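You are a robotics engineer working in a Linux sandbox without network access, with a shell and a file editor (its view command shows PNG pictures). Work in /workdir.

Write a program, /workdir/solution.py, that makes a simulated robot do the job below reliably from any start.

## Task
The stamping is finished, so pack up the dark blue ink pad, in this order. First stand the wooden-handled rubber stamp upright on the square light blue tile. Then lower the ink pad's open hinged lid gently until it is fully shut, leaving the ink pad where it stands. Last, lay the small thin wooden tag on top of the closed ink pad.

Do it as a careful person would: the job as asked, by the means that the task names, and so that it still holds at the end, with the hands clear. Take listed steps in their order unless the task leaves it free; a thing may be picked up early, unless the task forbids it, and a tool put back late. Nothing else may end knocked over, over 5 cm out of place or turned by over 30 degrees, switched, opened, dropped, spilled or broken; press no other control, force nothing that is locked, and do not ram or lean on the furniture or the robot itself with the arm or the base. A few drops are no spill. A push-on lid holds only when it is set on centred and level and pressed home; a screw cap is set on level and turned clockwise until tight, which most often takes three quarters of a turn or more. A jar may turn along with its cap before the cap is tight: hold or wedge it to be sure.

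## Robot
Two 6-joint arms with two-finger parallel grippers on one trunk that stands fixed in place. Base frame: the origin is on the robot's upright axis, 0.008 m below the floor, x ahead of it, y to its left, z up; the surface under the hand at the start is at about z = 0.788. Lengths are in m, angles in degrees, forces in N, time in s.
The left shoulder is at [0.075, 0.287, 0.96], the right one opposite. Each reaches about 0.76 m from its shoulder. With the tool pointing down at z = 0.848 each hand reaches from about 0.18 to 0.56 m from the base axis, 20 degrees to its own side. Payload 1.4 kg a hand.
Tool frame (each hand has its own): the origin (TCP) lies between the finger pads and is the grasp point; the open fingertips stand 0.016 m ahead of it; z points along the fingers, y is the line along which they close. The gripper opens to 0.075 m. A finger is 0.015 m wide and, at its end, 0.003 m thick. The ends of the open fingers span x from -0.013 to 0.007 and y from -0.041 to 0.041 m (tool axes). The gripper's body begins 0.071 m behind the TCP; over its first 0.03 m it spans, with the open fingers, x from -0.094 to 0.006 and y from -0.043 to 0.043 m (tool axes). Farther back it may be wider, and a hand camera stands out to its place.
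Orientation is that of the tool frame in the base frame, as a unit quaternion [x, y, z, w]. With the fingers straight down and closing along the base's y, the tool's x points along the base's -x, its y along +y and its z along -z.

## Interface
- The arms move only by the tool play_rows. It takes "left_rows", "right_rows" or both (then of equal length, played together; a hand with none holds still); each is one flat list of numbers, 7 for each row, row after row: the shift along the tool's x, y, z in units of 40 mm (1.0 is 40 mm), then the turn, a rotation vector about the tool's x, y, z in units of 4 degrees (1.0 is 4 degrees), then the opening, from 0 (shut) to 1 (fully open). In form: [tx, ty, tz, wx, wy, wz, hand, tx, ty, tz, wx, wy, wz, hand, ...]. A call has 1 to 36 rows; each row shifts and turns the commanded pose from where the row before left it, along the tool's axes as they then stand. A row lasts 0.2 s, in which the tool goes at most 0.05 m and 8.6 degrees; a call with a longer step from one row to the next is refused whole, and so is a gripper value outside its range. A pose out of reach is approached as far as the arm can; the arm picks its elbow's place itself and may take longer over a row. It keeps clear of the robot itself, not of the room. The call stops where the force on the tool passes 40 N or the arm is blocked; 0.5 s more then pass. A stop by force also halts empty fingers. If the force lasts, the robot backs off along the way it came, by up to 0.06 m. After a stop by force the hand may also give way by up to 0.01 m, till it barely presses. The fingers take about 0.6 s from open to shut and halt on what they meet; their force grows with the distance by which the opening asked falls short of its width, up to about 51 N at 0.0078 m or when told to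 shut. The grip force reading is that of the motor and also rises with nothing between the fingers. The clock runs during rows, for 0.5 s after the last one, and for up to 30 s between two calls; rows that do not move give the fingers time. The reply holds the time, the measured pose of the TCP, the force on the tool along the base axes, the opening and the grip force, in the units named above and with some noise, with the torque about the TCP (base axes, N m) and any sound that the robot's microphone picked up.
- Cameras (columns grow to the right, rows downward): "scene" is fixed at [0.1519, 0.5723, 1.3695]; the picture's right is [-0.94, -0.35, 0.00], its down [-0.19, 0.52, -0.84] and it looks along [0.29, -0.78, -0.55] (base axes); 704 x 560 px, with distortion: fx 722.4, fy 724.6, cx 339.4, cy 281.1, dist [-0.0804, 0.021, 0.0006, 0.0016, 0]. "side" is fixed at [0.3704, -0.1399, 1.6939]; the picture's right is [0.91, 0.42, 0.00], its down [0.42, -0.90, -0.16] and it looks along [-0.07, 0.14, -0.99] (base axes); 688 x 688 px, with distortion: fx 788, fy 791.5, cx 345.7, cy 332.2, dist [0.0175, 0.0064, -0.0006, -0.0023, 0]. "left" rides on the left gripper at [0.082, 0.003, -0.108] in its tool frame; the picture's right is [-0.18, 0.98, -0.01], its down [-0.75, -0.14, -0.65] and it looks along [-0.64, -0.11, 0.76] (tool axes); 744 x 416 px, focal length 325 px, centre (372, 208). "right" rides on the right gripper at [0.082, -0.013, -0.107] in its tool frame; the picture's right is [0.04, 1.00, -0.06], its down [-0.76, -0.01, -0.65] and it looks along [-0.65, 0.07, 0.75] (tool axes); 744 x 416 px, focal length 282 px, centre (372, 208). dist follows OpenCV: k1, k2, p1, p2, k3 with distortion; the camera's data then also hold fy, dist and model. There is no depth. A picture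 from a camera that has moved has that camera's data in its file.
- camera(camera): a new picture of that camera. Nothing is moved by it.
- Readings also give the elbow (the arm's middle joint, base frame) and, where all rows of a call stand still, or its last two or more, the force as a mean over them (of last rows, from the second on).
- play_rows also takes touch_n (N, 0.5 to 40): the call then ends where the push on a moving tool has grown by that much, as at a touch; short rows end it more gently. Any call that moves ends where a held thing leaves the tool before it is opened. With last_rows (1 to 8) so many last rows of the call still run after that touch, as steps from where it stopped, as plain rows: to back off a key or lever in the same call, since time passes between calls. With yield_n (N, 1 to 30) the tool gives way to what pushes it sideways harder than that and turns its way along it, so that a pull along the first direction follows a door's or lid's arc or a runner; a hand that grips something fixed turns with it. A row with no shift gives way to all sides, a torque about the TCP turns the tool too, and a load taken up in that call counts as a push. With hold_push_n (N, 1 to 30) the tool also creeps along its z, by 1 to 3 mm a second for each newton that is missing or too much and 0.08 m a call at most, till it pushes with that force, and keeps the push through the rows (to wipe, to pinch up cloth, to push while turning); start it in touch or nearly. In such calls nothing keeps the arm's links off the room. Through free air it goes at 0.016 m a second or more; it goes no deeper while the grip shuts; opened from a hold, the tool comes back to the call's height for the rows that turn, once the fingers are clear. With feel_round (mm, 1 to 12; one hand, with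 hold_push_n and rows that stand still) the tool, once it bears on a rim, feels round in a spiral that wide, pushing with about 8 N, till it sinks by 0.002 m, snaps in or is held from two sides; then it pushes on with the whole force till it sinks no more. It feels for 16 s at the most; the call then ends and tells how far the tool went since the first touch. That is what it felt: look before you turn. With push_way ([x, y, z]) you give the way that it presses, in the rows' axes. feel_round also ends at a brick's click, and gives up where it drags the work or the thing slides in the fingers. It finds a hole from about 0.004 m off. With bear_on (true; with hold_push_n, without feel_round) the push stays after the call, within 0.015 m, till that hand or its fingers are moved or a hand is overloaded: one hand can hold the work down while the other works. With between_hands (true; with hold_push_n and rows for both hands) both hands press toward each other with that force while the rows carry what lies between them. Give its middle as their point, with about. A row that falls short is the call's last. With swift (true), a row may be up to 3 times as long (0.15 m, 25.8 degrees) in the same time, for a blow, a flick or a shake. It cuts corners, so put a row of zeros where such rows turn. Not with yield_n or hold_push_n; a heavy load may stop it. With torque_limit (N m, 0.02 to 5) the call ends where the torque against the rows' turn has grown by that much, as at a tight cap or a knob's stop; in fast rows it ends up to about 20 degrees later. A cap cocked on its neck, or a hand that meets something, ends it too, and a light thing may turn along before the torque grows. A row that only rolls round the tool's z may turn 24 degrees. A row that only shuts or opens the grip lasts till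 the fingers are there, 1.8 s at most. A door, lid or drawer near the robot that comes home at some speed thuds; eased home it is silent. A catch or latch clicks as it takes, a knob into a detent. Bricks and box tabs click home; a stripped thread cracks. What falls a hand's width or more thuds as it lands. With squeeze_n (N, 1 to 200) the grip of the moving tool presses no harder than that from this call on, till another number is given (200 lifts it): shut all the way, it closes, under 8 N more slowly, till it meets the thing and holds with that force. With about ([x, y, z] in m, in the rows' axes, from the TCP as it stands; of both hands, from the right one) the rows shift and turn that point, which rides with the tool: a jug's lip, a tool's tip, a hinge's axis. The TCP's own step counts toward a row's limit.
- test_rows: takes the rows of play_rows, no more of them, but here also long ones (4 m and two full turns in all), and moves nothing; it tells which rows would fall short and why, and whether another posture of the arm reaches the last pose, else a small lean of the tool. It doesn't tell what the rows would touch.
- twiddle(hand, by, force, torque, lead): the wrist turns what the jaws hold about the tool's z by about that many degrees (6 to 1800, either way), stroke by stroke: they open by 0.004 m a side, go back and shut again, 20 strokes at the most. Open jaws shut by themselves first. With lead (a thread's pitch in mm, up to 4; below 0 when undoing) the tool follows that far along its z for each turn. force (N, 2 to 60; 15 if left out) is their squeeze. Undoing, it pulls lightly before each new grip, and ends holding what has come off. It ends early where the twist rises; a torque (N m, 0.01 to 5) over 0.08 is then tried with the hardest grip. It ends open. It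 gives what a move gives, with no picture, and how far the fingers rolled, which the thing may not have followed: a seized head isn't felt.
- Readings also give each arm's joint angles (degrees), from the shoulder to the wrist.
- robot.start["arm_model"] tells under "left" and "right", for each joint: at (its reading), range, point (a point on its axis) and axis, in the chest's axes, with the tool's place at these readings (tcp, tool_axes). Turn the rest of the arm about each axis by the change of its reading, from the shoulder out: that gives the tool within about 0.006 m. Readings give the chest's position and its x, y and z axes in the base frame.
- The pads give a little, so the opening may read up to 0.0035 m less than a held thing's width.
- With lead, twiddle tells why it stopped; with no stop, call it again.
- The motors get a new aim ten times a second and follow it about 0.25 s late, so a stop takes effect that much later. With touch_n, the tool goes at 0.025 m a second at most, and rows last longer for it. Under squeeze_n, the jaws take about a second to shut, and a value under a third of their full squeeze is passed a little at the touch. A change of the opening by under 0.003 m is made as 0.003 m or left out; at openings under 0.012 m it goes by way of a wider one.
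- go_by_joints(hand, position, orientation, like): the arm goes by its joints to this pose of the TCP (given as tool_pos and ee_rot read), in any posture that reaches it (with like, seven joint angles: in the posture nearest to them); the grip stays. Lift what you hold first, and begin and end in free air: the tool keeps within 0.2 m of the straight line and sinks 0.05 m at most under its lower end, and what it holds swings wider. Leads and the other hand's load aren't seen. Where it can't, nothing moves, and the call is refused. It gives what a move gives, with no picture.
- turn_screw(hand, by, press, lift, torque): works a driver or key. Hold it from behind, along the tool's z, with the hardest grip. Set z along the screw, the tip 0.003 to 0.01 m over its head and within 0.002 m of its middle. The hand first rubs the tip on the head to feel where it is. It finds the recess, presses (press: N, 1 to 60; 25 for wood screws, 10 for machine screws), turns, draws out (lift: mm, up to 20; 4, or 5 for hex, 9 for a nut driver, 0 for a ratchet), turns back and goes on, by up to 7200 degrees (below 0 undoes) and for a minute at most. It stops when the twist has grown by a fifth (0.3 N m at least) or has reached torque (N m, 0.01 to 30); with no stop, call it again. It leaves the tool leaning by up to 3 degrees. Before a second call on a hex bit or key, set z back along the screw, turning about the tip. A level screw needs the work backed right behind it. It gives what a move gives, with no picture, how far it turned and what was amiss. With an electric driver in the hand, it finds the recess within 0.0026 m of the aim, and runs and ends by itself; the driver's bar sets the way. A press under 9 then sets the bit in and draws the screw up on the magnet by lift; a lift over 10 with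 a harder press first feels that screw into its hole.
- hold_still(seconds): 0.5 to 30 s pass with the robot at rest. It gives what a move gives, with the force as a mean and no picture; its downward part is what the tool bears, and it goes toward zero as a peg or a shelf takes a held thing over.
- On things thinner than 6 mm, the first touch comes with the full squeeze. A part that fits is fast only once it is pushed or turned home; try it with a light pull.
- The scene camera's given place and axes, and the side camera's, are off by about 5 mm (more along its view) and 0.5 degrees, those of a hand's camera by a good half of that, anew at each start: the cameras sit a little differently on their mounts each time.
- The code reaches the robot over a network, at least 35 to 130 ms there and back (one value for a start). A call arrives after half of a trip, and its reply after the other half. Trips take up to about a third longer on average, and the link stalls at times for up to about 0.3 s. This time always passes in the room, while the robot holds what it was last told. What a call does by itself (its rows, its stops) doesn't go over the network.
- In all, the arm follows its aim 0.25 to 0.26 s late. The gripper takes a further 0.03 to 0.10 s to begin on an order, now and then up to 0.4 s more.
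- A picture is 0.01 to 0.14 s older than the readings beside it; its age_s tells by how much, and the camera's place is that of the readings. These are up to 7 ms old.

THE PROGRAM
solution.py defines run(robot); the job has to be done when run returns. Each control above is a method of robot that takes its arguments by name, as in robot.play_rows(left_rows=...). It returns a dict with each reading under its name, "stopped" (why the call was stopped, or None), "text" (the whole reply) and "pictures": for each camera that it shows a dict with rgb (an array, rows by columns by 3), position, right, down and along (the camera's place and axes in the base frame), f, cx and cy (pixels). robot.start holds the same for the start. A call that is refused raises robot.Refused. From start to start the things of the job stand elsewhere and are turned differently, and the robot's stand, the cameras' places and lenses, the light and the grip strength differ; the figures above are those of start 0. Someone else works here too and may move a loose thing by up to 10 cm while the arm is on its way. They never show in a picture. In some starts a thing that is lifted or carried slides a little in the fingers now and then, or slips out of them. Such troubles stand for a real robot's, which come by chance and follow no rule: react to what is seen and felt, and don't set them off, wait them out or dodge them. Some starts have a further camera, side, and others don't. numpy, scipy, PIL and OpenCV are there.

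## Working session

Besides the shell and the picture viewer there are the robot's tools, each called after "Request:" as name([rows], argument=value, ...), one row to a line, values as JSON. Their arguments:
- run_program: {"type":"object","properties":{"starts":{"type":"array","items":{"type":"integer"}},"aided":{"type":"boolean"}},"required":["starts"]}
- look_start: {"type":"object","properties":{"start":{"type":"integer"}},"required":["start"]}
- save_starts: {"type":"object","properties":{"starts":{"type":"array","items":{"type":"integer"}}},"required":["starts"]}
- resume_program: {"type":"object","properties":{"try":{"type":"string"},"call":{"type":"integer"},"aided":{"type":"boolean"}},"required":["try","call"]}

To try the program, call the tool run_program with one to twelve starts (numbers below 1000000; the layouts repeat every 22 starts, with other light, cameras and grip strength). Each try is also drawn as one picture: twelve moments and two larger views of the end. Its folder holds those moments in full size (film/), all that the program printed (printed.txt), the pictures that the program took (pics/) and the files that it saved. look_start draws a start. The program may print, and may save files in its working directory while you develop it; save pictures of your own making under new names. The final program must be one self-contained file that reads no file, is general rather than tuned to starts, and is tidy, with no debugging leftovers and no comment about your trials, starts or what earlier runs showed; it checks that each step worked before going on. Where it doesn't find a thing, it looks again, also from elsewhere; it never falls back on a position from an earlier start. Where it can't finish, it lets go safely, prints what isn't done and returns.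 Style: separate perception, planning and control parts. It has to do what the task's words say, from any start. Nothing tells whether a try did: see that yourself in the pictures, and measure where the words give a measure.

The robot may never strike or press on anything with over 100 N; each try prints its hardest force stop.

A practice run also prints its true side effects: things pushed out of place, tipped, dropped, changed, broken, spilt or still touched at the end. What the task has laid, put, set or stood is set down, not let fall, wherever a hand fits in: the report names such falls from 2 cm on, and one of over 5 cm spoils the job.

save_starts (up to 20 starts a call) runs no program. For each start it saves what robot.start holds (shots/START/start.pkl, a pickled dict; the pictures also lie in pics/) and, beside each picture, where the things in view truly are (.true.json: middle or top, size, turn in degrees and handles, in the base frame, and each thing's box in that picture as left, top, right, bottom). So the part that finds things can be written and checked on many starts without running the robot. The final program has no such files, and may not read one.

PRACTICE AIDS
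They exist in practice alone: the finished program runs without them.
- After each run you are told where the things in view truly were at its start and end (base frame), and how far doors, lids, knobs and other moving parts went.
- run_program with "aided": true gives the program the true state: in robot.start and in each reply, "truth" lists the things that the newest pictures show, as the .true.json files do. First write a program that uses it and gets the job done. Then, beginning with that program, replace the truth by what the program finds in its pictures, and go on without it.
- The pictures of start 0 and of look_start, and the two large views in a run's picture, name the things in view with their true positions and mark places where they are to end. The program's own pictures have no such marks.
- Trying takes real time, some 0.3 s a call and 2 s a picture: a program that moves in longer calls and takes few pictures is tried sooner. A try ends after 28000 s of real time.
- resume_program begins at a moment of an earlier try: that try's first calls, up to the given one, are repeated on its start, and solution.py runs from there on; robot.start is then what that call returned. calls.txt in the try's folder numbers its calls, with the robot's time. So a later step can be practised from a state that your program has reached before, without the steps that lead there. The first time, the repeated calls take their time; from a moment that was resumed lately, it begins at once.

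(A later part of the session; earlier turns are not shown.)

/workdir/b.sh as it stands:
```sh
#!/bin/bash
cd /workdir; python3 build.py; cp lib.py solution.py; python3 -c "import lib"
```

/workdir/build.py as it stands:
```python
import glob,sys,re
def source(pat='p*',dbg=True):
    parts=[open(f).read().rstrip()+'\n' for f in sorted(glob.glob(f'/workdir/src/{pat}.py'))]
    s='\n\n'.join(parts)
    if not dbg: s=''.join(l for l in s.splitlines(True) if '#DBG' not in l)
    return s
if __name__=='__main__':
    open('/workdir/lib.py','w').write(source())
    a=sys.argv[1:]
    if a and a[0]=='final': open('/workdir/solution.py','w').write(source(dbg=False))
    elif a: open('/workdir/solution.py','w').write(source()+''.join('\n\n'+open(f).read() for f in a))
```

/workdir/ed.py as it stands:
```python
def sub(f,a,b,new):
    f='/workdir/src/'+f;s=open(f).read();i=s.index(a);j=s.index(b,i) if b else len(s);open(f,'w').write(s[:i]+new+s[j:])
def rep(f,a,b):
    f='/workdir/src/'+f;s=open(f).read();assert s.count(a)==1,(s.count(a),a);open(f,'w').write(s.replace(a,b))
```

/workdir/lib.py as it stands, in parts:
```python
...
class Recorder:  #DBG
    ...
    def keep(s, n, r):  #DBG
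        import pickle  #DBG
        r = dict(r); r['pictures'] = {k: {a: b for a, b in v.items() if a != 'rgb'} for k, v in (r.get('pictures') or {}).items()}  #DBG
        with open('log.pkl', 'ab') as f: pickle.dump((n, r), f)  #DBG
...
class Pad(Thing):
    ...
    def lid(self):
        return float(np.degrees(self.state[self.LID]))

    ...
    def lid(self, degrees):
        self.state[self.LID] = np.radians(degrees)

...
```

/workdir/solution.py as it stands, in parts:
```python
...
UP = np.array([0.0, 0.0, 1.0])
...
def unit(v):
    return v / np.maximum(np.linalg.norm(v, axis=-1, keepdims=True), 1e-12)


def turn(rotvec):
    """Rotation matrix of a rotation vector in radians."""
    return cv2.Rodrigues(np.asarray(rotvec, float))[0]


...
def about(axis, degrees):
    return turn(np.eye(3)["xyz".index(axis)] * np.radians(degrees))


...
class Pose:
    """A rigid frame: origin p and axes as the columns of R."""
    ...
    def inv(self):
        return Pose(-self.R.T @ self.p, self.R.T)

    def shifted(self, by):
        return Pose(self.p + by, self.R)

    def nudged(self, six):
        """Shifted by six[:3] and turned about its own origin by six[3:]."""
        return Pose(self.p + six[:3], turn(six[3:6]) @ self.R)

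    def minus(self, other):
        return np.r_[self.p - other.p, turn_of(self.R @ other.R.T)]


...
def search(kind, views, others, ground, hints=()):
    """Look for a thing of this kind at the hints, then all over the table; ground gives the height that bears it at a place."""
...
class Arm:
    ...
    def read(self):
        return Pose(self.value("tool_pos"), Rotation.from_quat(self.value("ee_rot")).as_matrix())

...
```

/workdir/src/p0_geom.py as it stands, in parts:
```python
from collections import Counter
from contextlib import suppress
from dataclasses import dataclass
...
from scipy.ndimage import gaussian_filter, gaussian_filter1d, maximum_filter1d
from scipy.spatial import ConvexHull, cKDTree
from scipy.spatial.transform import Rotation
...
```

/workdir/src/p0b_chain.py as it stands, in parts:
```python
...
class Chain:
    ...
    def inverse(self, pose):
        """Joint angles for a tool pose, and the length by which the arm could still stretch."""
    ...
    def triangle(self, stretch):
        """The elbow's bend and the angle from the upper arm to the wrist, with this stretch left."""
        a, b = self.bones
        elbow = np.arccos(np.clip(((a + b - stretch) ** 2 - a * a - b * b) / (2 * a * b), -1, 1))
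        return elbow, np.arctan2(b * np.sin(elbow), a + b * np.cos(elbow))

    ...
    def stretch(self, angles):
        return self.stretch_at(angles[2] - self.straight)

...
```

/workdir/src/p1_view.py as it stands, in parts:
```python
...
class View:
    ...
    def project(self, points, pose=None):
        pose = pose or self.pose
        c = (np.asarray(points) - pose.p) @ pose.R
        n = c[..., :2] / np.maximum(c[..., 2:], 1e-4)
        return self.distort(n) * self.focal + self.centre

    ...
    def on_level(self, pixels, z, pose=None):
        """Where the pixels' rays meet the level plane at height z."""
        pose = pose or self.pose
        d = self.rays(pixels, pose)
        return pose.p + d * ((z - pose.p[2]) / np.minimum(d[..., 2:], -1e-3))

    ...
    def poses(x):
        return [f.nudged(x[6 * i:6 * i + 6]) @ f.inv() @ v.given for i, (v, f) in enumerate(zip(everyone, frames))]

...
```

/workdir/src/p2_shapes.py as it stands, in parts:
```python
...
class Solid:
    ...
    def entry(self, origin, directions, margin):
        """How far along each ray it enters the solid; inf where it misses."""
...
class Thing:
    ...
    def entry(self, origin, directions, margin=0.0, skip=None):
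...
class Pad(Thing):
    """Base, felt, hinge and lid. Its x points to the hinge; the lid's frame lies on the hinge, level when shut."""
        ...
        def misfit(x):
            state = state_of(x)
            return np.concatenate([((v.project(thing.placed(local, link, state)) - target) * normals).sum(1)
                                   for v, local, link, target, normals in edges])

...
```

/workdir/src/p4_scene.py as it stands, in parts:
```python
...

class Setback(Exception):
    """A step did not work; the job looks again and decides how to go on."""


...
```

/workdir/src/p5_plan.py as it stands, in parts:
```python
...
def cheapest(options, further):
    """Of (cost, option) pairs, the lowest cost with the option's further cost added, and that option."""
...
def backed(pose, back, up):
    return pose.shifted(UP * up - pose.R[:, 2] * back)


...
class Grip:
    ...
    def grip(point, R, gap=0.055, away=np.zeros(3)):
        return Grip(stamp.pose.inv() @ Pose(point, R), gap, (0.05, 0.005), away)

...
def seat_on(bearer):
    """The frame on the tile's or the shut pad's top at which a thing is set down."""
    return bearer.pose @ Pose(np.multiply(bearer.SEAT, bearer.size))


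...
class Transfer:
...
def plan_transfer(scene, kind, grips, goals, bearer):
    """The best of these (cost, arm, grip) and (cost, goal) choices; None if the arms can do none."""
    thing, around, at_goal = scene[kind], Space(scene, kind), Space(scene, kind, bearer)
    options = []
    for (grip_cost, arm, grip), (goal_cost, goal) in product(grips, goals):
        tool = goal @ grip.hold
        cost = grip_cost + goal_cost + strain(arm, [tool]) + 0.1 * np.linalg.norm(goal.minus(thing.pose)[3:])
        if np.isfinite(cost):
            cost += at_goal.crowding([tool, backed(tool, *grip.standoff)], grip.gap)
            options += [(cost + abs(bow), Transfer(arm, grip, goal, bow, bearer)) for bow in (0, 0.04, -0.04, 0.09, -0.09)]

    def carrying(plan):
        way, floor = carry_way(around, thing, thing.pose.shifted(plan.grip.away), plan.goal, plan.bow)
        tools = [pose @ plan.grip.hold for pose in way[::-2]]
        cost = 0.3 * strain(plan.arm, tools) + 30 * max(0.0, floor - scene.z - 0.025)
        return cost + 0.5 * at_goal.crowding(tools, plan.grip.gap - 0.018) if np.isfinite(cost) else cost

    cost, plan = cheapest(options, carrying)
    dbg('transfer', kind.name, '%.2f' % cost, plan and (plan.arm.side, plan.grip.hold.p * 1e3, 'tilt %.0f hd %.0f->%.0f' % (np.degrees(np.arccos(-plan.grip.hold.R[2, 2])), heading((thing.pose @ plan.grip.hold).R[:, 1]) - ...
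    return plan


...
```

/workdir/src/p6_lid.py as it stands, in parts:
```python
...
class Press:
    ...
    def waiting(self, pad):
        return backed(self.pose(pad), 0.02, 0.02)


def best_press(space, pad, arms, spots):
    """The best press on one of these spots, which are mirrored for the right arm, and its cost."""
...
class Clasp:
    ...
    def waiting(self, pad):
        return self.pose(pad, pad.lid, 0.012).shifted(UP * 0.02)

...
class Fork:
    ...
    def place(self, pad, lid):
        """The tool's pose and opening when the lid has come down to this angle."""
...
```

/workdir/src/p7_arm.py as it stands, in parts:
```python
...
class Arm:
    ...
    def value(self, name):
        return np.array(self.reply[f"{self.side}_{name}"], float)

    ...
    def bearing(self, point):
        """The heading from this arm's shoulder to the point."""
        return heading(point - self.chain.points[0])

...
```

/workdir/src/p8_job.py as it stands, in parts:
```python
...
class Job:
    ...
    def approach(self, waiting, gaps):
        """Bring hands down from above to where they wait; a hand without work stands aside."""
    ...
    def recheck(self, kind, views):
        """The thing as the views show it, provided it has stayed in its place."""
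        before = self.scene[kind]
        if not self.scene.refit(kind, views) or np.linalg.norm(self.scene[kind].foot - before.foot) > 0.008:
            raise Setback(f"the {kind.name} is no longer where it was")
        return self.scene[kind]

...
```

```bash
cd /workdir && sed -n 1700,2010p solution.py; cat src/p0c_dbg.py
```

```text
            line(off, step=0.004)
    if max(np.linalg.norm(arm.pose.p - goal.p) for arm, goal in goals.items()) > 0.007:
        raise Setback("a hand did not get to its place")


def travel(goals, **options):
    """Swing each arm by its joints to its goal, through free air."""
    ends = {arm: (arm.angles, arm.chain.within(arm.error.angles(goal)[0])) for arm, goal in goals.items()}
    rows = 2 + int(1.4 * max(len(between(arm.pose, goal, 0.04, 8.0)) for arm, goal in goals.items()))
    shares = (1 - np.cos(np.linspace(0, np.pi, rows + 1)[1:])) / 2
    follow({arm: [arm.error.true(a + (b - a) * s) for s in shares] for arm, (a, b) in ends.items()}, **options)


# =============================================================================
# Control: the job
# =============================================================================


class Job:
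    """Looks at the table, does the first step that is not done, and looks again."""

    TRIES = 8

    def __init__(self, robot):
        self.robot = robot
        self.arms = [Arm(robot, side) for side in HANDS]
        self.scene = Scene(robot, self.arms)
        self.unseen = set(Scene.KINDS)
        self.in_doubt = True
        self.latched = self.raised_before = False

    def run(self):
        tries = Counter()
        while True:
            seen = self.attempt(self.survey)
            undone = self.undone()
            if not undone or tries[undone[0][0]] == self.TRIES:
                break
            task, step = undone[0]
            tries[task] += 1
            if seen:
                self.attempt(step)
            self.attempt(self.withdraw)
        for task, _ in undone:
            print(f"Not done: {task}.")
        if not undone:
            print("The stamp stands on the tile, the ink pad is shut and the tag lies on it.")

    def attempt(self, step):
        try:
            step()
        except (Setback, self.robot.Refused) as trouble:
            print(f"Setback: {trouble}")
            self.in_doubt = True
            return False
        return True

    def undone(self):
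        shut = Pad not in self.unseen and self.latched and self.scene[Pad].lid < 6
        steps = (("stand the stamp on the tile", self.stand_stamp, self.rests_on(Stamp, Tile, 0.014)),
                 ("shut the ink pad", self.shut_lid, shut),
                 ("lay the tag on the ink pad", self.lay_tag, self.rests_on(Tag, Pad, 0.027)))
        return [(task, step) for task, step, done in steps if not done]

    def rests_on(self, kind, bearer, tolerance):
        """Whether the thing is seen level on the bearer, so near the middle of its top."""
        if self.unseen & {kind, bearer}:
            return False
        thing, below = self.scene[kind], self.scene[bearer]
        return thing.lean < 10 and np.linalg.norm(thing.foot - (*below.foot[:2], seat_on(below).p[2])) < tolerance

    def need(self, *kinds):
        for kind in self.unseen.intersection(kinds):
            raise Setback(f"the {kind.name} is not to be seen")

    # ----- looking and getting about

    def survey(self):
        """Find all things, from more and more places until sure of them; at first and after a setback from all places."""
        scene, views, self.unseen = self.scene, [], set(Scene.KINDS)
        stations = lookout_order(scene)
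        for station in stations:
            travel({arm: lookout(arm, scene.z, station) for arm in self.arms}, gaps=[FULL_GAP])
            last = station == stations[-1]
            if scene.references:
                views += scene.look(self.arms, fixed=last or not views)
            else:
                views += [scene.shoot(name) for name in (HANDS if views else (*scene.fixed, *HANDS))]
                views = scene.calibrate(views) if last else views
            if last:
                self.unseen = {kind for kind in Scene.KINDS if not scene.find(kind, views)}
                scene.map_clutter(views)
            elif not self.in_doubt and all(scene.sure_of(kind, views) for kind in Scene.KINDS):
                self.unseen = set()
                break
        self.in_doubt = False

    def approach(self, waiting, gaps):
        """Bring hands down from above to where they wait; a hand without work stands aside."""
        z = self.scene.z
        self.scene.tried += waiting.values()
        idle = {arm: lookout(arm, z, PARKED) for arm in self.arms if arm not in waiting}
        if idle:
            travel(idle)
        for arm, gap in zip(waiting, gaps):
            arm.opening = gap / FULL_GAP
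        travel({arm: overhead(pose, z) for arm, pose in waiting.items()})
        self.scene.look(waiting, fixed=False)
        travel({arm: pose.shifted(UP * 0.03) for arm, pose in waiting.items()})
        views = self.scene.look(waiting, fixed=False)
        line({arm: [pose] for arm, pose in waiting.items()}, step=0.01)
        return views + self.scene.look(waiting)

    def recheck(self, kind, views):
        """The thing as the views show it, provided it has stayed in its place."""
        before = self.scene[kind]
        if not self.scene.refit(kind, views) or np.linalg.norm(self.scene[kind].foot - before.foot) > 0.008:
            raise Setback(f"the {kind.name} is no longer where it was")
        return self.scene[kind]

    def withdraw(self):
        """Draw low hands back and lift them clear, then bring each to its own side."""
        for arm in self.arms:
            arm.pressing, arm.push, arm.squeeze = None, np.zeros(3), 200.0
            if arm.pose.p[2] < self.scene.z + 0.12:
                with suppress(Setback):
                    arm.travel(backed(arm.pose, 0.025, 0.025))
                arm.travel(overhead(arm.pose, self.scene.z))
        for arm in self.arms:
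            if arm.sign * arm.pose.p[1] < -0.08:
                arm.travel(lookout(arm, self.scene.z, LOOKOUTS[0]))

    # ----- the stamp and the tag

    def stand_stamp(self):
        self.transfer(Stamp, Tile, 2 * Stamp.KNOB_RADIUS, 0.0)

    def lay_tag(self):
        self.transfer(Tag, Pad, Tag.WIDTH, 0.004)

    def transfer(self, kind, bearer, width, bearing_down):
        """Move a thing onto its bearer or, where one grip cannot do that, to a spot from which it can."""
        self.need(kind, bearer)
        scene = self.scene
        grips = feasible_grips(scene, self.arms, kind)
        plan = plan_transfer(scene, kind, grips, goals_on(scene[bearer]), bearer)
        plan = plan or plan_transfer(scene, kind, grips, goals_between(scene, self.arms, kind, scene[bearer]), None)
        if plan is None:
            raise Setback(f"no hand can take the {kind.name}")
        self.pick_up(kind, plan, width, bearing_down)
        try:
            self.carry(kind, plan, width)
        finally:
            self.set_down(kind, plan, width)

    def pick_up(self, kind, plan, width, bearing_down):
        arm, grip, scene = plan.arm, plan.grip, self.scene
        thing = self.recheck(kind, self.approach({arm: backed(scene[kind].pose @ grip.hold, *grip.standoff)}, [grip.gap]))
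        for _ in range(3):
            near = backed(thing.pose @ grip.hold, *np.multiply(grip.standoff, 0.25))
            arm.line(near, step=0.008)
            arm.settle(near)
            thing = self.recheck(kind, scene.look([arm]))
            if np.linalg.norm(arm.pose.p - near.p) < 0.004:
                break
        tool = thing.pose @ grip.hold
        arm.line(tool, tool.shifted(-UP * bearing_down), step=0.003, contact=bearing_down > 0)
        if not bearing_down:
            arm.settle(tool)
        arm.grip(width + 0.004, rows=2)
        arm.grip(0.0, squeeze=15.0)
        grip.hold = thing.pose.inv() @ arm.pose if not bearing_down else grip.hold

    def holds(self, arm, width):
        return abs(arm.gap - width + 0.001) < 0.006

    def carry(self, kind, plan, width):
        """Bring the held thing to just above its goal, following the bearer if that is moved."""
        arm, grip, scene = plan.arm, plan.grip, self.scene
        tool = scene[kind].pose @ grip.hold
        if self.holds(arm, width):
            arm.line(tool.shifted(grip.away * 0.2 + UP * 0.005), tool.shifted(grip.away + UP * 0.014), step=0.004)
        for _ in range(5):
            if not self.holds(arm, width):
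                raise Setback(f"the {kind.name} is not in the hand")
            way, _ = carry_way(Space(scene, kind), scene[kind], arm.pose @ grip.hold.inv(), plan.goal, plan.bow)
            arm.follow([pose @ grip.hold for pose in way])
            views = scene.look(self.arms)
            grip.hold = scene.refit_held(kind, views, arm.pose, grip.hold)
            if plan.bearer is None:
                return
            if not scene.find(plan.bearer, views):
                raise Setback(f"the {plan.bearer.name} is no longer to be seen")
            seat = seat_on(scene[plan.bearer]).p
            if np.linalg.norm(seat - plan.goal.p) < 0.008 and np.isfinite(strain(arm, [plan.goal @ grip.hold])):
                plan.goal = Pose(seat, plan.goal.R)
                return
            grip.away = np.zeros(3)
            anew = plan_transfer(scene, kind, [(0.0, arm, grip)], goals_on(scene[plan.bearer]), plan.bearer)
            if anew is None:
                break
            plan.goal, plan.bow = anew.goal, anew.bow
        raise Setback(f"the {kind.name} cannot be brought onto the {plan.bearer.name} in this grip")

    def set_down(self, kind, plan, width):
        """Lower what the hand holds onto its goal, or else onto what lies beneath it, and let go."""
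        arm, grip, scene = plan.arm, plan.grip, self.scene
        if not self.holds(arm, width):
            return
        here, goal = arm.pose @ grip.hold.inv(), plan.goal
        if np.linalg.norm((arm.pose.p - goal @ grip.hold.p)[:2]) > 0.025:
            lowest = np.vstack(scene[kind].put(here).corners())[:, 2].min()
            goal = here.shifted(UP * (scene.ground(kind, here.p) - lowest))
        try:
            arm.line((goal @ grip.hold).shifted(UP * 0.011), step=0.004)
            tool = goal @ scene.refit_held(kind, scene.look([arm]), arm.pose, grip.hold)
            arm.line(tool.shifted(UP * (0.001 if kind is Tag else -0.001)), step=0.002, contact=True)
            scene[kind].put(goal)
        finally:
            arm.grip(width + 0.016, rows=4)
        arm.line(backed(tool, *grip.standoff), step=0.006)

    # ----- the lid

    def shut_lid(self):
        self.need(Pad)
        self.latched = False
        lid = self.scene[Pad].lid
        if lid > 115:
            self.raise_lid()
        elif lid > 12:
            self.lower_lid()
        else:
            self.press_lid()

    def raise_lid(self):
        """Swing the flat lid up to where it stands by itself."""
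        pad = self.scene[Pad]
        clasps, press = plan_raising(self.scene, self.arms, steadied=self.raised_before)
        hands = clasps + [press] * bool(press)
        pad = self.recheck(Pad, self.approach({hand.arm: hand.waiting(pad) for hand in hands}, [hand.gap for hand in hands]))
        beside = {c.arm: c.pose(pad, pad.lid, 0.006).shifted(UP * 0.004) for c in clasps}
        line({arm: [pose] for arm, pose in beside.items()}, step=0.004)
        settle(beside)
        self.raised_before = True
        if press:
            press.arm.touch(press.pose(pad))
            bear({press.arm: -UP * STEADYING_PUSH})
        line({c.arm: [c.pose(pad, pad.lid, clear).shifted(-UP * 0.003) for clear in (0.006, 0.0)] for c in clasps}, step=0.003, contact=True)
        bear({c.arm: c.inward(pad) * (SINGLE_PUSH if press else PAIRED_PUSH) for c in clasps})
        trim = {c.arm: np.zeros(3) for c in clasps}
        for angles in np.linspace(pad.lid, UPRIGHT, 41)[1:].reshape(-1, 4):
            follow({c.arm: [c.pose(pad, lid).shifted(trim[c.arm]) for lid in angles] for c in clasps}, contact=True)
            for c in clasps:
                miss, inward = c.pose(pad, angles[-1]).p - c.arm.pose.p, c.inward(pad)
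                trim[c.arm] = np.clip(trim[c.arm] + 0.6 * (miss - inward * (miss @ inward)), -0.01, 0.01)
        bear({c.arm: np.zeros(3) for c in clasps})
        line({c.arm: [c.pose(pad, UPRIGHT, 0.012).shifted(trim[c.arm] / 2)] for c in clasps}, step=0.003)
        if press:
            press.arm.lift_off(press.pose(pad))
        pad.lid = UPRIGHT

    def lower_lid(self):
        """Tip the standing lid over and bear it down on a finger until it lies on its catch."""
        scene = self.scene
        pad, fork = scene[Pad], plan_fork(scene, self.arms)
        arm = fork.arm
        pad = self.recheck(Pad, self.approach({arm: fork.waiting(pad)}, [fork.place(pad, pad.lid)[1]]))
        arm.line(fork.place(pad, pad.lid)[0], step=0.008)
        stages = [pad.lid] + [lid for lid in (70, 58, 35, 20, 10, ON_CATCH) if lid < pad.lid]
        for first, last in zip(stages, stages[1:]):
            if last in (70, 35):
                scene.look([arm], fixed=False)
            elif last == 10:
                pad.lid = first
                scene.refit(Pad, scene.look([arm]))
                pad = scene[Pad]
            poses, gaps = zip(*[fork.place(pad, lid) for lid in np.linspace(first, last, 9)[1:]])
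            trailing = (arm.gap,) * 2 * (last == 70)  # the arm is slower than the fingers
            arm.follow(poses, trailing + gaps, contact=True)
        back = -pad.pose.R[:, 0]
        arm.line(poses[-1].shifted(back * 0.006), step=0.001)
        arm.line(poses[-1].shifted(back * 0.02 + UP * 0.008), step=0.004)
        pad.lid = ON_CATCH

    def press_lid(self):
        """Press the lid home, harder by small steps until its catch takes."""
        scene = self.scene
        press = plan_press(scene, self.arms)
        arm = press.arm
        pad = self.recheck(Pad, self.approach({arm: press.waiting(scene[Pad])}, [press.gap]))
        arm.touch(press.pose(pad))
        with suppress(Setback):
            for force in (2, 4, 6, 8, 11, 14, 17, 21, 25, 29, 33):
                if arm.clicked or (pad.lid < 2 and force > 8):
                    break
                bear({arm: -UP * force})
        clicked = arm.clicked
        arm.lift_off(press.pose(pad))
        pad.lid = 0.0 if clicked else pad.lid
        self.latched = clicked or self.recheck(Pad, scene.look([arm])).lid < 1.5


def run(robot):
    Job(robot).run()
np.set_printoptions(precision=1, suppress=True, linewidth=220)  #DBG
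def dbg(*a):  #DBG
    with open('dbg.txt', 'a') as f: print(*a, file=f)  #DBG
class Stop(Exception): pass  #DBG
NCALL = [0]; STOP = 0; WAIT = 0; DROP = ("side",)  #DBG
def dbg_move(arm, n, options):  #DBG
    r = arm.reply  #DBG
    ex = [l[:150] for l in r['text'].split('\n') if not l.startswith(('t:', 'left_', 'right_', 'left joints', 'right joints', 'chest', 'stops so'))]  #DBG
    dbg(' t', r['t'], '#%d' % NCALL[0], arm.side[0], n, arm.pose.p * 1e3, 'lag', np.degrees(arm.chain.inverse(arm.command)[0] - arm.angles), 'F', arm.value('force'), 'gap %.1f' % (arm.gap * 1e3), options or '', *ex)  #DBG
def dbg_truth(r):  #DBG
    dbg('  TRUE', *['%s %s %s|' % (t['name'].split()[-1], t['centre'], (t.get('yaw'), t.get('tilt')) if 'now' not in t else t['now']) for t in r.get('truth', []) if t['name'] in ('rubber stamp', 'ink pad', 'ink pad lid', 'wooden tag', 'drip tile')])  #DBG
class Recorder:  #DBG
    def __init__(s, robot, drop=()):  #DBG
        s.r = robot; s.Refused = robot.Refused; s.log = []; s.start = dict(robot.start)  #DBG
        if not s.start.get('pictures') or len(s.start['pictures']) < 3: s.start['pictures'] = {k: robot.camera(camera=k)['pictures'][k] for k in ('scene', 'left', 'right')}  #DBG
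        s.start['pictures'] = {k: v for k, v in s.start['pictures'].items() if k not in drop}; s.keep('start', robot.start)  #DBG
    def keep(s, n, r):  #DBG
        import pickle  #DBG
        r = dict(r); r['pictures'] = {k: {a: b for a, b in v.items() if a != 'rgb'} for k, v in (r.get('pictures') or {}).items()}  #DBG
        with open('log.pkl', 'ab') as f: pickle.dump((n, r), f)  #DBG
    def __getattr__(s, n):  #DBG
        def call(**k):  #DBG
            r = getattr(s.r, n)(**k); NCALL[0] += 1; s.keep(n, r); return r  #DBG
        return call  #DBG
```

```bash
cd /workdir && cp -r src src_bak3 && python3 -c "import scipy, numpy, cv2; print(scipy.__version__, numpy.__version__, cv2.__version__); from scipy.spatial import QhullError; print(QhullError.__mro__, numpy.linalg.LinAlgError.__mro__)"
cat > e11.py <<'EOF'
from ed import *
rep('p0_geom.py', 'from collections import Counter\n', '''"""Pack up the ink pad: stand the stamp on the tile, shut the lid, lay the tag on the lid.

Perception ties all cameras to the table's pattern and fits models of the things to their outlines.
Planning weighs grips and hand stances by reach and clearance.
Control moves the arms, checks each step with new pictures and repeats what has not worked.
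"""

from collections import Counter
''')
rep('p0_geom.py', 'from scipy.spatial import ConvexHull, cKDTree', 'from scipy.spatial import ConvexHull, QhullError, cKDTree')
rep('p8_job.py', 'except (Setback, self.robot.Refused) as trouble:', 'except (Setback, self.robot.Refused, *FAILED_FIT) as trouble:')
rep('p4_scene.py', '''class Setback(Exception):''', '''FAILED_FIT = (ValueError, QhullError, cv2.error)


class Setback(Exception):''')
rep('p5_plan.py', '''    cost, plan = cheapest(options, carrying)
    return plan
''', '''    cost, plan = cheapest(options, carrying)
    return plan if np.isfinite(cost) else None
''') if False else None
EOF
python3 e11.py; grep -n -B3 -A4 "cost, plan = cheapest\|cost, press = cheapest\|cost, fork = cheapest" src/*.py; sed -n 1,14p src/p4_scene.py; python3 -m pyflakes --version; python3 -m pycodestyle --version
```

```text
1.16.1 2.3.5 4.12.0
(<class 'scipy.spatial._qhull.QhullError'>, <class 'RuntimeError'>, <class 'Exception'>, <class 'BaseException'>, <class 'object'>) (<class 'numpy.linalg.LinAlgError'>, <class 'ValueError'>, <class 'Exception'>, <class 'BaseException'>, <class 'object'>)
src/p5_plan.py-211-        cost = 0.3 * strain(plan.arm, tools) + 30 * max(0.0, floor - scene.z - 0.025)
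src/p5_plan.py-212-        return cost + 0.5 * at_goal.crowding(tools, plan.grip.gap - 0.018) if np.isfinite(cost) else cost
src/p5_plan.py-213-
src/p5_plan.py:214:    cost, plan = cheapest(options, carrying)
src/p5_plan.py-215-    dbg('transfer', kind.name, '%.2f' % cost, plan and (plan.arm.side, plan.grip.hold.p * 1e3, 'tilt %.0f hd %.0f->%.0f' % (np.degrees(np.arccos(-plan.grip.hold.R[2, 2])), heading((thing.pose @ plan.grip.hold).R[:, 1]) - 90, heading((plan.goal @ plan.grip.hold).R[:, 1]) - 90), plan.goal.p * 1e3, plan.bow, 'room %.0f %.0f' % (plan.arm.room(thing.pose @ plan.grip.hold) * 1e3, plan.arm.room(plan.goal @ plan.grip.hold) * 1e3)))  #DBG
src/p5_plan.py-216-    return plan
src/p5_plan.py-217-
src/p5_plan.py-218-
--
src/p6_lid.py-29-        press = Press(arm, aimed(arm.bearing(pad.foot) + yaw, tilt, roll), (x, arm.sign * y, z))
src/p6_lid.py-30-        cost = tilt / 50 + (abs(yaw) + abs(roll)) / 150 + 10 * np.hypot(x - spots[0][0], y)
src/p6_lid.py-31-        options.append((cost + strain(arm, [press.pose(pad), press.waiting(pad)]), press))
src/p6_lid.py:32:    cost, press = cheapest(options, lambda p: space.crowding([p.pose(pad), p.waiting(pad)], 0.0))
src/p6_lid.py-33-    dbg('press %.2f' % cost, press and (press.arm.side, press.R[:, 2] * 100, press.R[:, 1] * 100, press.spot))  #DBG
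src/p6_lid.py-34-    return cost, press
src/p6_lid.py-35-
src/p6_lid.py-36-
--
src/p6_lid.py-154-        cost = strain(fork.arm, poses)
src/p6_lid.py-155-        return cost + space.crowding(poses + [backed(poses[-1], 0.015, 0.0)], 0.022) if np.isfinite(cost) else cost
src/p6_lid.py-156-
src/p6_lid.py:157:    cost, fork = cheapest(options, further)
src/p6_lid.py-158-    dbg('fork %.2f' % cost, fork and (fork.arm.side, *list(vars(fork).values())[1:]))  #DBG
src/p6_lid.py-159-    if fork is None:
src/p6_lid.py-160-        raise Setback("no hand reaches the lid's lip")
src/p6_lid.py-161-    return fork
# =============================================================================
# Perception: what is known of the scene
# =============================================================================


FAILED_FIT = (ValueError, QhullError, cv2.error)


class Setback(Exception):
    """A step did not work; the job looks again and decides how to go on."""


class Scene:
    """The table, the cameras tied to it, and the things on it."""
python3.13: No module named pyflakes
python3.13: No module named pycodestyle
```

```bash
cd /workdir && python3 - <<'EOF'
s=open('build.py').read()
s=s.replace("    return s\n","""    if not dbg:
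        s=re.sub(r'\\n{4,}','\\n\\n\\n',s)
        s=s.replace('    cost, plan = cheapest(options, carrying)\\n    return plan\\n','    return cheapest(options, carrying)[1]\\n')
        s=s.replace('cost, fork = cheapest(','_, fork = cheapest(')
    return s
""",1)
open('build.py','w').write(s)
from ed import *
rep('p4_scene.py','=====\n\n\nFAILED_FIT','=====\n\nFAILED_FIT')
EOF
python3 build.py final
cat > lint.py <<'EOF'
import ast,re,collections
src=open('solution.py').read(); t=ast.parse(src)
words=collections.Counter(re.findall(r'[A-Za-z_]\w*',src))
for n in ast.walk(t):
    if isinstance(n,(ast.FunctionDef,ast.ClassDef)) and words[n.name]<2 and not n.name.startswith('__'): print('unused def',n.name,n.lineno)
    if isinstance(n,(ast.Import,ast.ImportFrom)):
        for a in n.names:
            if words[(a.asname or a.name)]<2: print('unused import',a.name)
    if isinstance(n,ast.Name) and isinstance(n.ctx,ast.Store) and words[n.id]<2 and n.id!='_': print('unused name',n.id,n.lineno)
    if isinstance(n,ast.Attribute) and isinstance(n.ctx,ast.Store):
        if not any(isinstance(m,ast.Attribute) and m.attr==n.attr and isinstance(m.ctx,ast.Load) for m in ast.walk(t)): print('unused attr',n.attr,n.lineno)
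    if isinstance(n,ast.FunctionDef):
        st={m.id for m in ast.walk(n) if isinstance(m,ast.Name) and isinstance(m.ctx,ast.Store)}|{a.arg for a in n.args.args}
        ld={m.id for m in ast.walk(n) if isinstance(m,ast.Name) and isinstance(m.ctx,ast.Load)}
        for x in st-ld-{'_','self','cls'}: print('unused local',x,'in',n.name,n.lineno)
methods=[f for c in ast.walk(t) if isinstance(c,ast.ClassDef) for f in c.body if isinstance(f,ast.FunctionDef)]
attrs={m.attr for m in ast.walk(t) if isinstance(m,ast.Attribute)}
print('methods never used', [f.name for f in methods if f.name not in attrs and not f.name.startswith('__')])
L=src.split('\n')
print('lines',len(L),'>120',sum(len(l)>120 for l in L),'>140',sum(len(l)>140 for l in L))
for i,l in enumerate(L):
    if len(l)>140: print(i+1,len(l),l.strip())
print([w for w in ('dbg','DBG','truth','open','pickle','Recorder','Stop') if re.search(r'\b'+w+r'\b\(?',src)])
EOF
python3 lint.py; grep -n "open(" solution.py
```

```text
unused local arm in tag_grips 1276
unused local light in likeness 590
unused local light in likeness 679
unused name X 526
unused name Y 526
unused name Z 526
unused name ROLL 526
unused name PITCH 526
methods never used []
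lines 2011 >120 36 >140 5
1076 143 slope = np.column_stack([(view.project(spots, tool.nudged(e * 1e-5) @ mount) - view.project(spots)).ravel() / 1e-5 for e in np.eye(6)])
1193 144 return worst + 0.6 * sum(np.linalg.norm(pose.p - poses[0].p) < 0.07 and np.abs(pose.R - poses[0].R).max() < 0.05 for pose in self.tried)
1270 145 return [((yaw / 10) ** 2 + (tilt - 54) / 50, grip(knob + back * 0.003, aimed(pad.yaw + yaw, tilt), 0.05 - abs(yaw) / 2000, back * 0.045))
1323 152 goals += [(1 + abs(yaw) / 60, Pose(spot, about("z", taker.bearing(spot) + yaw)) @ lying) for spot in spots[:24:3] for yaw in range(-90, 91, 30)]
1954 141 line({c.arm: [c.pose(pad, pad.lid, clear).shifted(-UP * 0.003) for clear in (0.006, 0.0)] for c in clasps}, step=0.003, contact=True)
['open']
```

```bash
cd /workdir && for f in src/p*.py; do awk -v f=$(basename $f) 'length($0)>120 && !/#DBG/ {print f":"NR": "$0}' $f; done
```

```text
p0b_chain.py:82:         return turn(self.axes[0] * yaw) @ turn(self.axes[1] * (shoulder + self.triangle(self.stretch(angles))[1])) @ unit(self.upper)
p0b_chain.py:112:         self.spread = np.diag(np.r_[np.radians((0.7, 0.5, 0.7, 3, 3, 3)), np.repeat((0.002, 0.01, 0.012, 0.001, 0.002), 3)] ** 2)
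p0b_chain.py:135:             return self.chain.inverse(pose.nudged(-self.x[self.NUDGE] * share - self.x[self.DRIFT]) @ Pose(-self.x[self.TOOL]))
p0b_chain.py:153:             slope = np.column_stack([self.true(angles, self.x + e * 1e-4).minus(expected) / 1e-4 for e in np.eye(len(prior))])
p1_view.py:144:                 shift = (i + peak_offset(*score[j, i - 1:i + 2]) - reach, j + peak_offset(*score[j - 1:j + 2, i]) - reach, 0)
p1_view.py:178:         close = np.median(np.abs(misfit(x))) < np.interp(keep.sum(), (50, 150), (0.3, 0.6)) and keep.sum() >= 25 and np.abs(x).max() < 5
p1_view.py:198:         return np.concatenate([(v.project(reference.on_level(pixels, z + x[-1] * 0.012, first), pose) - v.matches[1]).ravel()
p2_shapes.py:139:                 nearest = np.minimum(nearest, solid.entry((f.inv() @ origin) / self.size, directions @ f.R / self.size, margin))
p2_shapes.py:182:               turned([(0.0068, 0.038), (0.0128, 0.051), (0.0134, 0.056), (0.0115, 0.062), (0.009, 0.0665), (0.003, HEIGHT)])]
p2_shapes.py:224:         return [self] + [Pad(self.foot, self.yaw, self.size, lid) for lid in (2, 75, 95, 180) if abs(lid - self.lid) > 12]
p2_shapes.py:317:             offset, clear = find_edges(view, pixels, normals, np.clip(reach * scale, 2.5, 40), lambda rgb: thing.hue * blueness(rgb), 0.05)
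p2b_find.py:32:         inside, outside = [np.mean([thing.likeness(*view.tints(pixels + step * k * side)) for k in (0.4, 1)], (0, 2)) for side in (-1, 1)]
p2b_find.py:51:     """Look for a thing of this kind at the hints, then all over the table; ground gives the height that bears it at a place."""
p2b_find.py:85:     """Points that fill whatever else stands on the table: columns that all views show in a colour unlike the table's."""
p3_hand.py:56:         edges = [find_edges(v, pixels, normals, reach, lambda rgb: -np.log(rgb.mean(-1) + 10), 0.15, False) for v in views]
p4_scene.py:49:         """Tie the cameras to the table and give the views tied; the first is the scene camera's, and the hands are open in all."""
p4_scene.py:77:         slope = np.column_stack([(view.project(spots, tool.nudged(e * 1e-5) @ mount) - view.project(spots)).ravel() / 1e-5 for e in np.eye(6)])
p4_scene.py:122:         """Whether two views or more clearly show the thing about where it is thought to be; else its place is left as it was."""
p5_plan.py:54:         return worst + 0.6 * sum(np.linalg.norm(pose.p - poses[0].p) < 0.07 and np.abs(pose.R - poses[0].R).max() < 0.05 for pose in self.tried)
p5_plan.py:109:     """The tool's pose in the thing's frame, the opening, how far back and up it waits, and the way to draw the thing free."""
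p5_plan.py:127:         return [(abs(abs(tilt) - 35) / 100, grip(tips_at(np.r_[knob[:2], scene.z + 0.002], R).p + R[:, 2] * (0.008, 0.008, 0), R))
p5_plan.py:131:         return [((yaw / 10) ** 2 + (tilt - 54) / 50, grip(knob + back * 0.003, aimed(pad.yaw + yaw, tilt), 0.05 - abs(yaw) / 2000, back * 0.045))
p5_plan.py:146:     """Poses of a held thing from start to just above its goal, bowed sideways and as low as what lies beneath allows."""
p5_plan.py:154:     return [pose.shifted(UP * (floor + thing.HOVER - (pose @ corners)[:, 2].min())) for pose, floor in zip(way, floors)], floors.max()
p5_plan.py:165:     return [(lengthwise * abs(wrap(yaw - 90, 180)) / 90, seat_on(bearer) @ Pose(R=about("z", yaw))) for yaw in range(0, 360, 15)]
p5_plan.py:184:         goals += [(1 + abs(yaw) / 60, Pose(spot, about("z", taker.bearing(spot) + yaw)) @ lying) for spot in spots[:24:3] for yaw in range(-90, 91, 30)]
p5_plan.py:206:             options += [(cost + abs(bow), Transfer(arm, grip, goal, bow, bearer)) for bow in (0, 0.04, -0.04, 0.09, -0.09)]
p6_lid.py:96:     plans = [(first_cost + second_cost, [a, b], None) for (first_cost, a), (second_cost, b) in zip(*choices) if not steadied]
p6_lid.py:102:             further, press = best_press(left_free, pad, [other], [(x, y, Pad.FELT) for x in (0.005, -0.015) for y in (0, 0.025)])
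p6_lid.py:148:     for arm, first, last, roll, swing, aside in product(arms, hooking, (62, 66), (90, -90), (-15, 0, 10, 20, 30), (0, 0.028, -0.028)):
p7_arm.py:100:                                              orientation=self.value("ee_rot").tolist(), like=self.value("joint angles").tolist())
p7_arm.py:116:         steps += [([a.nudged(b.minus(a) * k / count) for a, b in zip(last, goals)], opening) for k in range(1, count + 1)]
p8_job.py:68:         """Find all things, from more and more places until sure of them; at first and after a setback from all places."""
p8_job.py:148:         thing = self.recheck(kind, self.approach({arm: backed(scene[kind].pose @ grip.hold, *grip.standoff)}, [grip.gap]))
p8_job.py:236:         pad = self.recheck(Pad, self.approach({hand.arm: hand.waiting(pad) for hand in hands}, [hand.gap for hand in hands]))
p8_job.py:244:         line({c.arm: [c.pose(pad, pad.lid, clear).shifted(-UP * 0.003) for clear in (0.006, 0.0)] for c in clasps}, step=0.003, contact=True)
```

```bash
cd /workdir && cp solution.py /tmp/before.py && cat > e12.py <<'EOF'
from ed import *
def brk(f, head, tail, indent):
    rep(f, head + ' ' + tail, head + '\n' + ' ' * indent + tail)
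rep('p0b_chain.py', '''        return turn(self.axes[0] * yaw) @ turn(self.axes[1] * (shoulder + self.triangle(self.stretch(angles))[1])) @ unit(self.upper)
''', '''        _, ahead = self.triangle(self.stretch(angles))
        return turn(self.axes[0] * yaw) @ turn(self.axes[1] * (shoulder + ahead)) @ unit(self.upper)
''')
brk('p0b_chain.py', 'np.radians((0.7, 0.5, 0.7, 3, 3, 3)),', 'np.repeat(', 36)
rep('p0b_chain.py', '''            return self.chain.inverse(pose.nudged(-self.x[self.NUDGE] * share - self.x[self.DRIFT]) @ Pose(-self.x[self.TOOL]))
''', '''            unnudged = pose.nudged(-self.x[self.NUDGE] * share - self.x[self.DRIFT])
            return self.chain.inverse(unnudged @ Pose(-self.x[self.TOOL]))
''')
brk('p0b_chain.py', '.minus(expected) / 1e-4', 'for e in', 37)
brk('p1_view.py', 'i - 1:i + 2]) - reach,', 'j + peak_offset', 25)
rep('p1_view.py', '''        close = np.median(np.abs(misfit(x))) < np.interp(keep.sum(), (50, 150), (0.3, 0.6)) and keep.sum() >= 25 and np.abs(x).max() < 5
''', '''        allowed = np.interp(keep.sum(), (50, 150), (0.3, 0.6))
        close = np.median(np.abs(misfit(x))) < allowed and keep.sum() >= 25 and np.abs(x).max() < 5
''')
rep('p1_view.py', '''        return np.concatenate([(v.project(reference.on_level(pixels, z + x[-1] * 0.012, first), pose) - v.matches[1]).ravel()
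''', '''        level = z + x[-1] * 0.012
        return np.concatenate([(v.project(reference.on_level(pixels, level, first), pose) - v.matches[1]).ravel()
''')
rep('p2_shapes.py', '''                nearest = np.minimum(nearest, solid.entry((f.inv() @ origin) / self.size, directions @ f.R / self.size, margin))
''', '''                entry = solid.entry((f.inv() @ origin) / self.size, directions @ f.R / self.size, margin)
                nearest = np.minimum(nearest, entry)
''')
brk('p2_shapes.py', '(0.0128, 0.051), (0.0134, 0.056),', '(0.0115, 0.062)', 22)
rep('p2_shapes.py', '''        return [self] + [Pad(self.foot, self.yaw, self.size, lid) for lid in (2, 75, 95, 180) if abs(lid - self.lid) > 12]
''', '''        lids = [lid for lid in (2, 75, 95, 180) if abs(lid - self.lid) > 12]
        return [self] + [Pad(self.foot, self.yaw, self.size, lid) for lid in lids]
''')
brk('p2_shapes.py', 'np.clip(reach * scale, 2.5, 40),', 'lambda rgb', 39)
brk('p2b_find.py', 'for k in (0.4, 1)], (0, 2))', 'for side in', 27)
rep('p2b_find.py', 'Look for a thing of this kind at the hints, then all over the table; ground gives the height that bears it at a place.',
    'Look for a thing at the hints, then all over the table; ground gives the height that bears it at a place.')
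rep('p2b_find.py', "Points that fill whatever else stands on the table: columns that all views show in a colour unlike the table's.",
    "Points that fill whatever else stands on the table: columns that no view shows in the table's colour.")
brk('p3_hand.py', '+ 10), 0.15, False)', 'for v in views]', 17)
rep('p4_scene.py', "Tie the cameras to the table and give the views tied; the first is the scene camera's, and the hands are open in all.",
    "Tie the cameras to the table and give the views tied. The first is the scene camera's; the hands are open.")
brk('p4_scene.py', '- view.project(spots)).ravel() / 1e-5', 'for e in', 33)
rep('p4_scene.py', "Whether two views or more clearly show the thing about where it is thought to be; else its place is left as it was.",
    "Whether two views or more clearly show the thing about where it is thought to be; else nothing is changed.")
rep('p5_plan.py', '''        return worst + 0.6 * sum(np.linalg.norm(pose.p - poses[0].p) < 0.07 and np.abs(pose.R - poses[0].R).max() < 0.05 for pose in self.tried)
''', '''        repeats = sum(np.linalg.norm(pose.p - poses[0].p) < 0.07 and np.abs(pose.R - poses[0].R).max() < 0.05
                      for pose in self.tried)
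        return worst + 0.6 * repeats
''')
rep('p5_plan.py', "The tool's pose in the thing's frame, the opening, how far back and up it waits, and the way to draw the thing free.",
    "The tool's pose in the thing's frame, the opening, how far back and up it waits, and the way to draw it free.")
brk('p5_plan.py', 'return [(abs(abs(tilt) - 35) / 100,', 'grip(tips_at', 17)
brk('p5_plan.py', '(tilt - 54) / 50,', 'grip(knob + back', 17)
rep('p5_plan.py', "Poses of a held thing from start to just above its goal, bowed sideways and as low as what lies beneath allows.",
    "Poses of a held thing from start to just above its goal, bowed sideways and low over what lies beneath.")
rep('p5_plan.py', '''    return [pose.shifted(UP * (floor + thing.HOVER - (pose @ corners)[:, 2].min())) for pose, floor in zip(way, floors)], floors.max()
''', '''    lifts = [floor + thing.HOVER - (pose @ corners)[:, 2].min() for pose, floor in zip(way, floors)]
    return [pose.shifted(UP * lift) for pose, lift in zip(way, lifts)], floors.max()
''')
brk('p5_plan.py', 'seat_on(bearer) @ Pose(R=about("z", yaw)))', 'for yaw in', 12)
brk('p5_plan.py', 'taker.bearing(spot) + yaw)) @ lying)', 'for spot in', 18)
brk('p5_plan.py', 'Transfer(arm, grip, goal, bow, bearer))', 'for bow in', 24)
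brk('p6_lid.py', '[a, b], None)', 'for (first_cost, a)', 13)
rep('p6_lid.py', '''            further, press = best_press(left_free, pad, [other], [(x, y, Pad.FELT) for x in (0.005, -0.015) for y in (0, 0.025)])
''', '''            spots = [(x, y, Pad.FELT) for x in (0.005, -0.015) for y in (0, 0.025)]
            further, press = best_press(left_free, pad, [other], spots)
''')
rep('p6_lid.py', '''    for arm, first, last, roll, swing, aside in product(arms, hooking, (62, 66), (90, -90), (-15, 0, 10, 20, 30), (0, 0.028, -0.028)):
''', '''    stances = product(arms, hooking, (62, 66), (90, -90), (-15, 0, 10, 20, 30), (0, 0.028, -0.028))
    for arm, first, last, roll, swing, aside in stances:
''')
brk('p7_arm.py', 'orientation=self.value("ee_rot").tolist(),', 'like=', 45)
brk('p7_arm.py', 'zip(last, goals)], opening)', 'for k in range', 18)
rep('p8_job.py', "Find all things, from more and more places until sure of them; at first and after a setback from all places.",
    "Find all things, from more and more places until sure of them; at first and after a setback from all.")
rep('p8_job.py', '''        thing = self.recheck(kind, self.approach({arm: backed(scene[kind].pose @ grip.hold, *grip.standoff)}, [grip.gap]))
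''', '''        waiting = backed(scene[kind].pose @ grip.hold, *grip.standoff)
        thing = self.recheck(kind, self.approach({arm: waiting}, [grip.gap]))
''')
rep('p8_job.py', '''        pad = self.recheck(Pad, self.approach({hand.arm: hand.waiting(pad) for hand in hands}, [hand.gap for hand in hands]))
''', '''        waiting = {hand.arm: hand.waiting(pad) for hand in hands}
        pad = self.recheck(Pad, self.approach(waiting, [hand.gap for hand in hands]))
''')
brk('p8_job.py', 'for clear in (0.006, 0.0)] for c in clasps},', 'step=0.003', 13)
EOF
python3 e12.py && python3 build.py final && python3 lint.py && awk 'length($0)>120 {print NR": "$0}' solution.py; python3 -c "
import ast,difflib
a=ast.unparse(ast.parse(open('/tmp/before.py').read())).split('\n'); b=ast.unparse(ast.parse(open('solution.py').read())).split('\n')
print('\n'.join(l[:200] for l in difflib.unified_diff(a,b,n=0,lineterm='') if not l.startswith('@@') and '\"\"\"' not in l))
import solution"
```

```text
unused local arm in tag_grips 1294
unused local light in likeness 597
unused local light in likeness 688
unused name X 533
unused name Y 533
unused name Z 533
unused name ROLL 533
unused name PITCH 533
methods never used []
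lines 2041 >120 1 >140 0
['open']
1089:         slope = np.column_stack([(view.project(spots, tool.nudged(e * 1e-5) @ mount) - view.project(spots)).ravel() / 1e-5
--- 
+++ 
-        return turn(self.axes[0] * yaw) @ turn(self.axes[1] * (shoulder + self.triangle(self.stretch(angles))[1])) @ unit(self.upper)
+        _, ahead = self.triangle(self.stretch(angles))
+        return turn(self.axes[0] * yaw) @ turn(self.axes[1] * (shoulder + ahead)) @ unit(self.upper)
-            return self.chain.inverse(pose.nudged(-self.x[self.NUDGE] * share - self.x[self.DRIFT]) @ Pose(-self.x[self.TOOL]))
+            unnudged = pose.nudged(-self.x[self.NUDGE] * share - self.x[self.DRIFT])
+            return self.chain.inverse(unnudged @ Pose(-self.x[self.TOOL]))
-        close = np.median(np.abs(misfit(x))) < np.interp(keep.sum(), (50, 150), (0.3, 0.6)) and keep.sum() >= 25 and (np.abs(x).max() < 5)
+        allowed = np.interp(keep.sum(), (50, 150), (0.3, 0.6))
+        close = np.median(np.abs(misfit(x))) < allowed and keep.sum() >= 25 and (np.abs(x).max() < 5)
-        return np.concatenate([(v.project(reference.on_level(pixels, z + x[-1] * 0.012, first), pose) - v.matches[1]).ravel() for v, pose, pixels in zip(views, rest, known)])
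+        level = z + x[-1] * 0.012
+        return np.concatenate([(v.project(reference.on_level(pixels, level, first), pose) - v.matches[1]).ravel() for v, pose, pixels in zip(views, rest, known)])
-                nearest = np.minimum(nearest, solid.entry(f.inv() @ origin / self.size, directions @ f.R / self.size, margin))
+                entry = solid.entry(f.inv() @ origin / self.size, directions @ f.R / self.size, margin)
+                nearest = np.minimum(nearest, entry)
-        return [self] + [Pad(self.foot, self.yaw, self.size, lid) for lid in (2, 75, 95, 180) if abs(lid - self.lid) > 12]
+        lids = [lid for lid in (2, 75, 95, 180) if abs(lid - self.lid) > 12]
+        return [self] + [Pad(self.foot, self.yaw, self.size, lid) for lid in lids]
-        return worst + 0.6 * sum((np.linalg.norm(pose.p - poses[0].p) < 0.07 and np.abs(pose.R - poses[0].R).max() < 0.05 for pose in self.tried))
+        repeats = sum((np.linalg.norm(pose.p - poses[0].p) < 0.07 and np.abs(pose.R - poses[0].R).max() < 0.05 for pose in self.tried))
+        return worst + 0.6 * repeats
-    return ([pose.shifted(UP * (floor + thing.HOVER - (pose @ corners)[:, 2].min())) for pose, floor in zip(way, floors)], floors.max())
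+    lifts = [floor + thing.HOVER - (pose @ corners)[:, 2].min() for pose, floor in zip(way, floors)]
+    return ([pose.shifted(UP * lift) for pose, lift in zip(way, lifts)], floors.max())
-            further, press = best_press(left_free, pad, [other], [(x, y, Pad.FELT) for x in (0.005, -0.015) for y in (0, 0.025)])
+            spots = [(x, y, Pad.FELT) for x in (0.005, -0.015) for y in (0, 0.025)]
+            further, press = best_press(left_free, pad, [other], spots)
-    for arm, first, last, roll, swing, aside in product(arms, hooking, (62, 66), (90, -90), (-15, 0, 10, 20, 30), (0, 0.028, -0.028)):
+    stances = product(arms, hooking, (62, 66), (90, -90), (-15, 0, 10, 20, 30), (0, 0.028, -0.028))
+    for arm, first, last, roll, swing, aside in stances:
-        thing = self.recheck(kind, self.approach({arm: backed(scene[kind].pose @ grip.hold, *grip.standoff)}, [grip.gap]))
+        waiting = backed(scene[kind].pose @ grip.hold, *grip.standoff)
+        thing = self.recheck(kind, self.approach({arm: waiting}, [grip.gap]))
-        pad = self.recheck(Pad, self.approach({hand.arm: hand.waiting(pad) for hand in hands}, [hand.gap for hand in hands]))
+        waiting = {hand.arm: hand.waiting(pad) for hand in hands}
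+        pad = self.recheck(Pad, self.approach(waiting, [hand.gap for hand in hands]))
```

```bash
cd /workdir && python3 - <<'EOF'
from ed import *
rep('p4_scene.py','''        slope = np.column_stack([(view.project(spots, tool.nudged(e * 1e-5) @ mount) - view.project(spots)).ravel() / 1e-5
                                 for e in np.eye(6)])
''','''        moved = [view.project(spots, tool.nudged(e * 1e-5) @ mount) for e in np.eye(6)]
        slope = np.column_stack([(pixels - view.project(spots)).ravel() / 1e-5 for pixels in moved])
''')
EOF
python3 build.py final && python3 lint.py | tail -2 && python3 -c "import solution" && cp solution.py final1.py && cp lib.py lib40.py
```

```text
lines 2041 >120 0 >140 0
['open']
```

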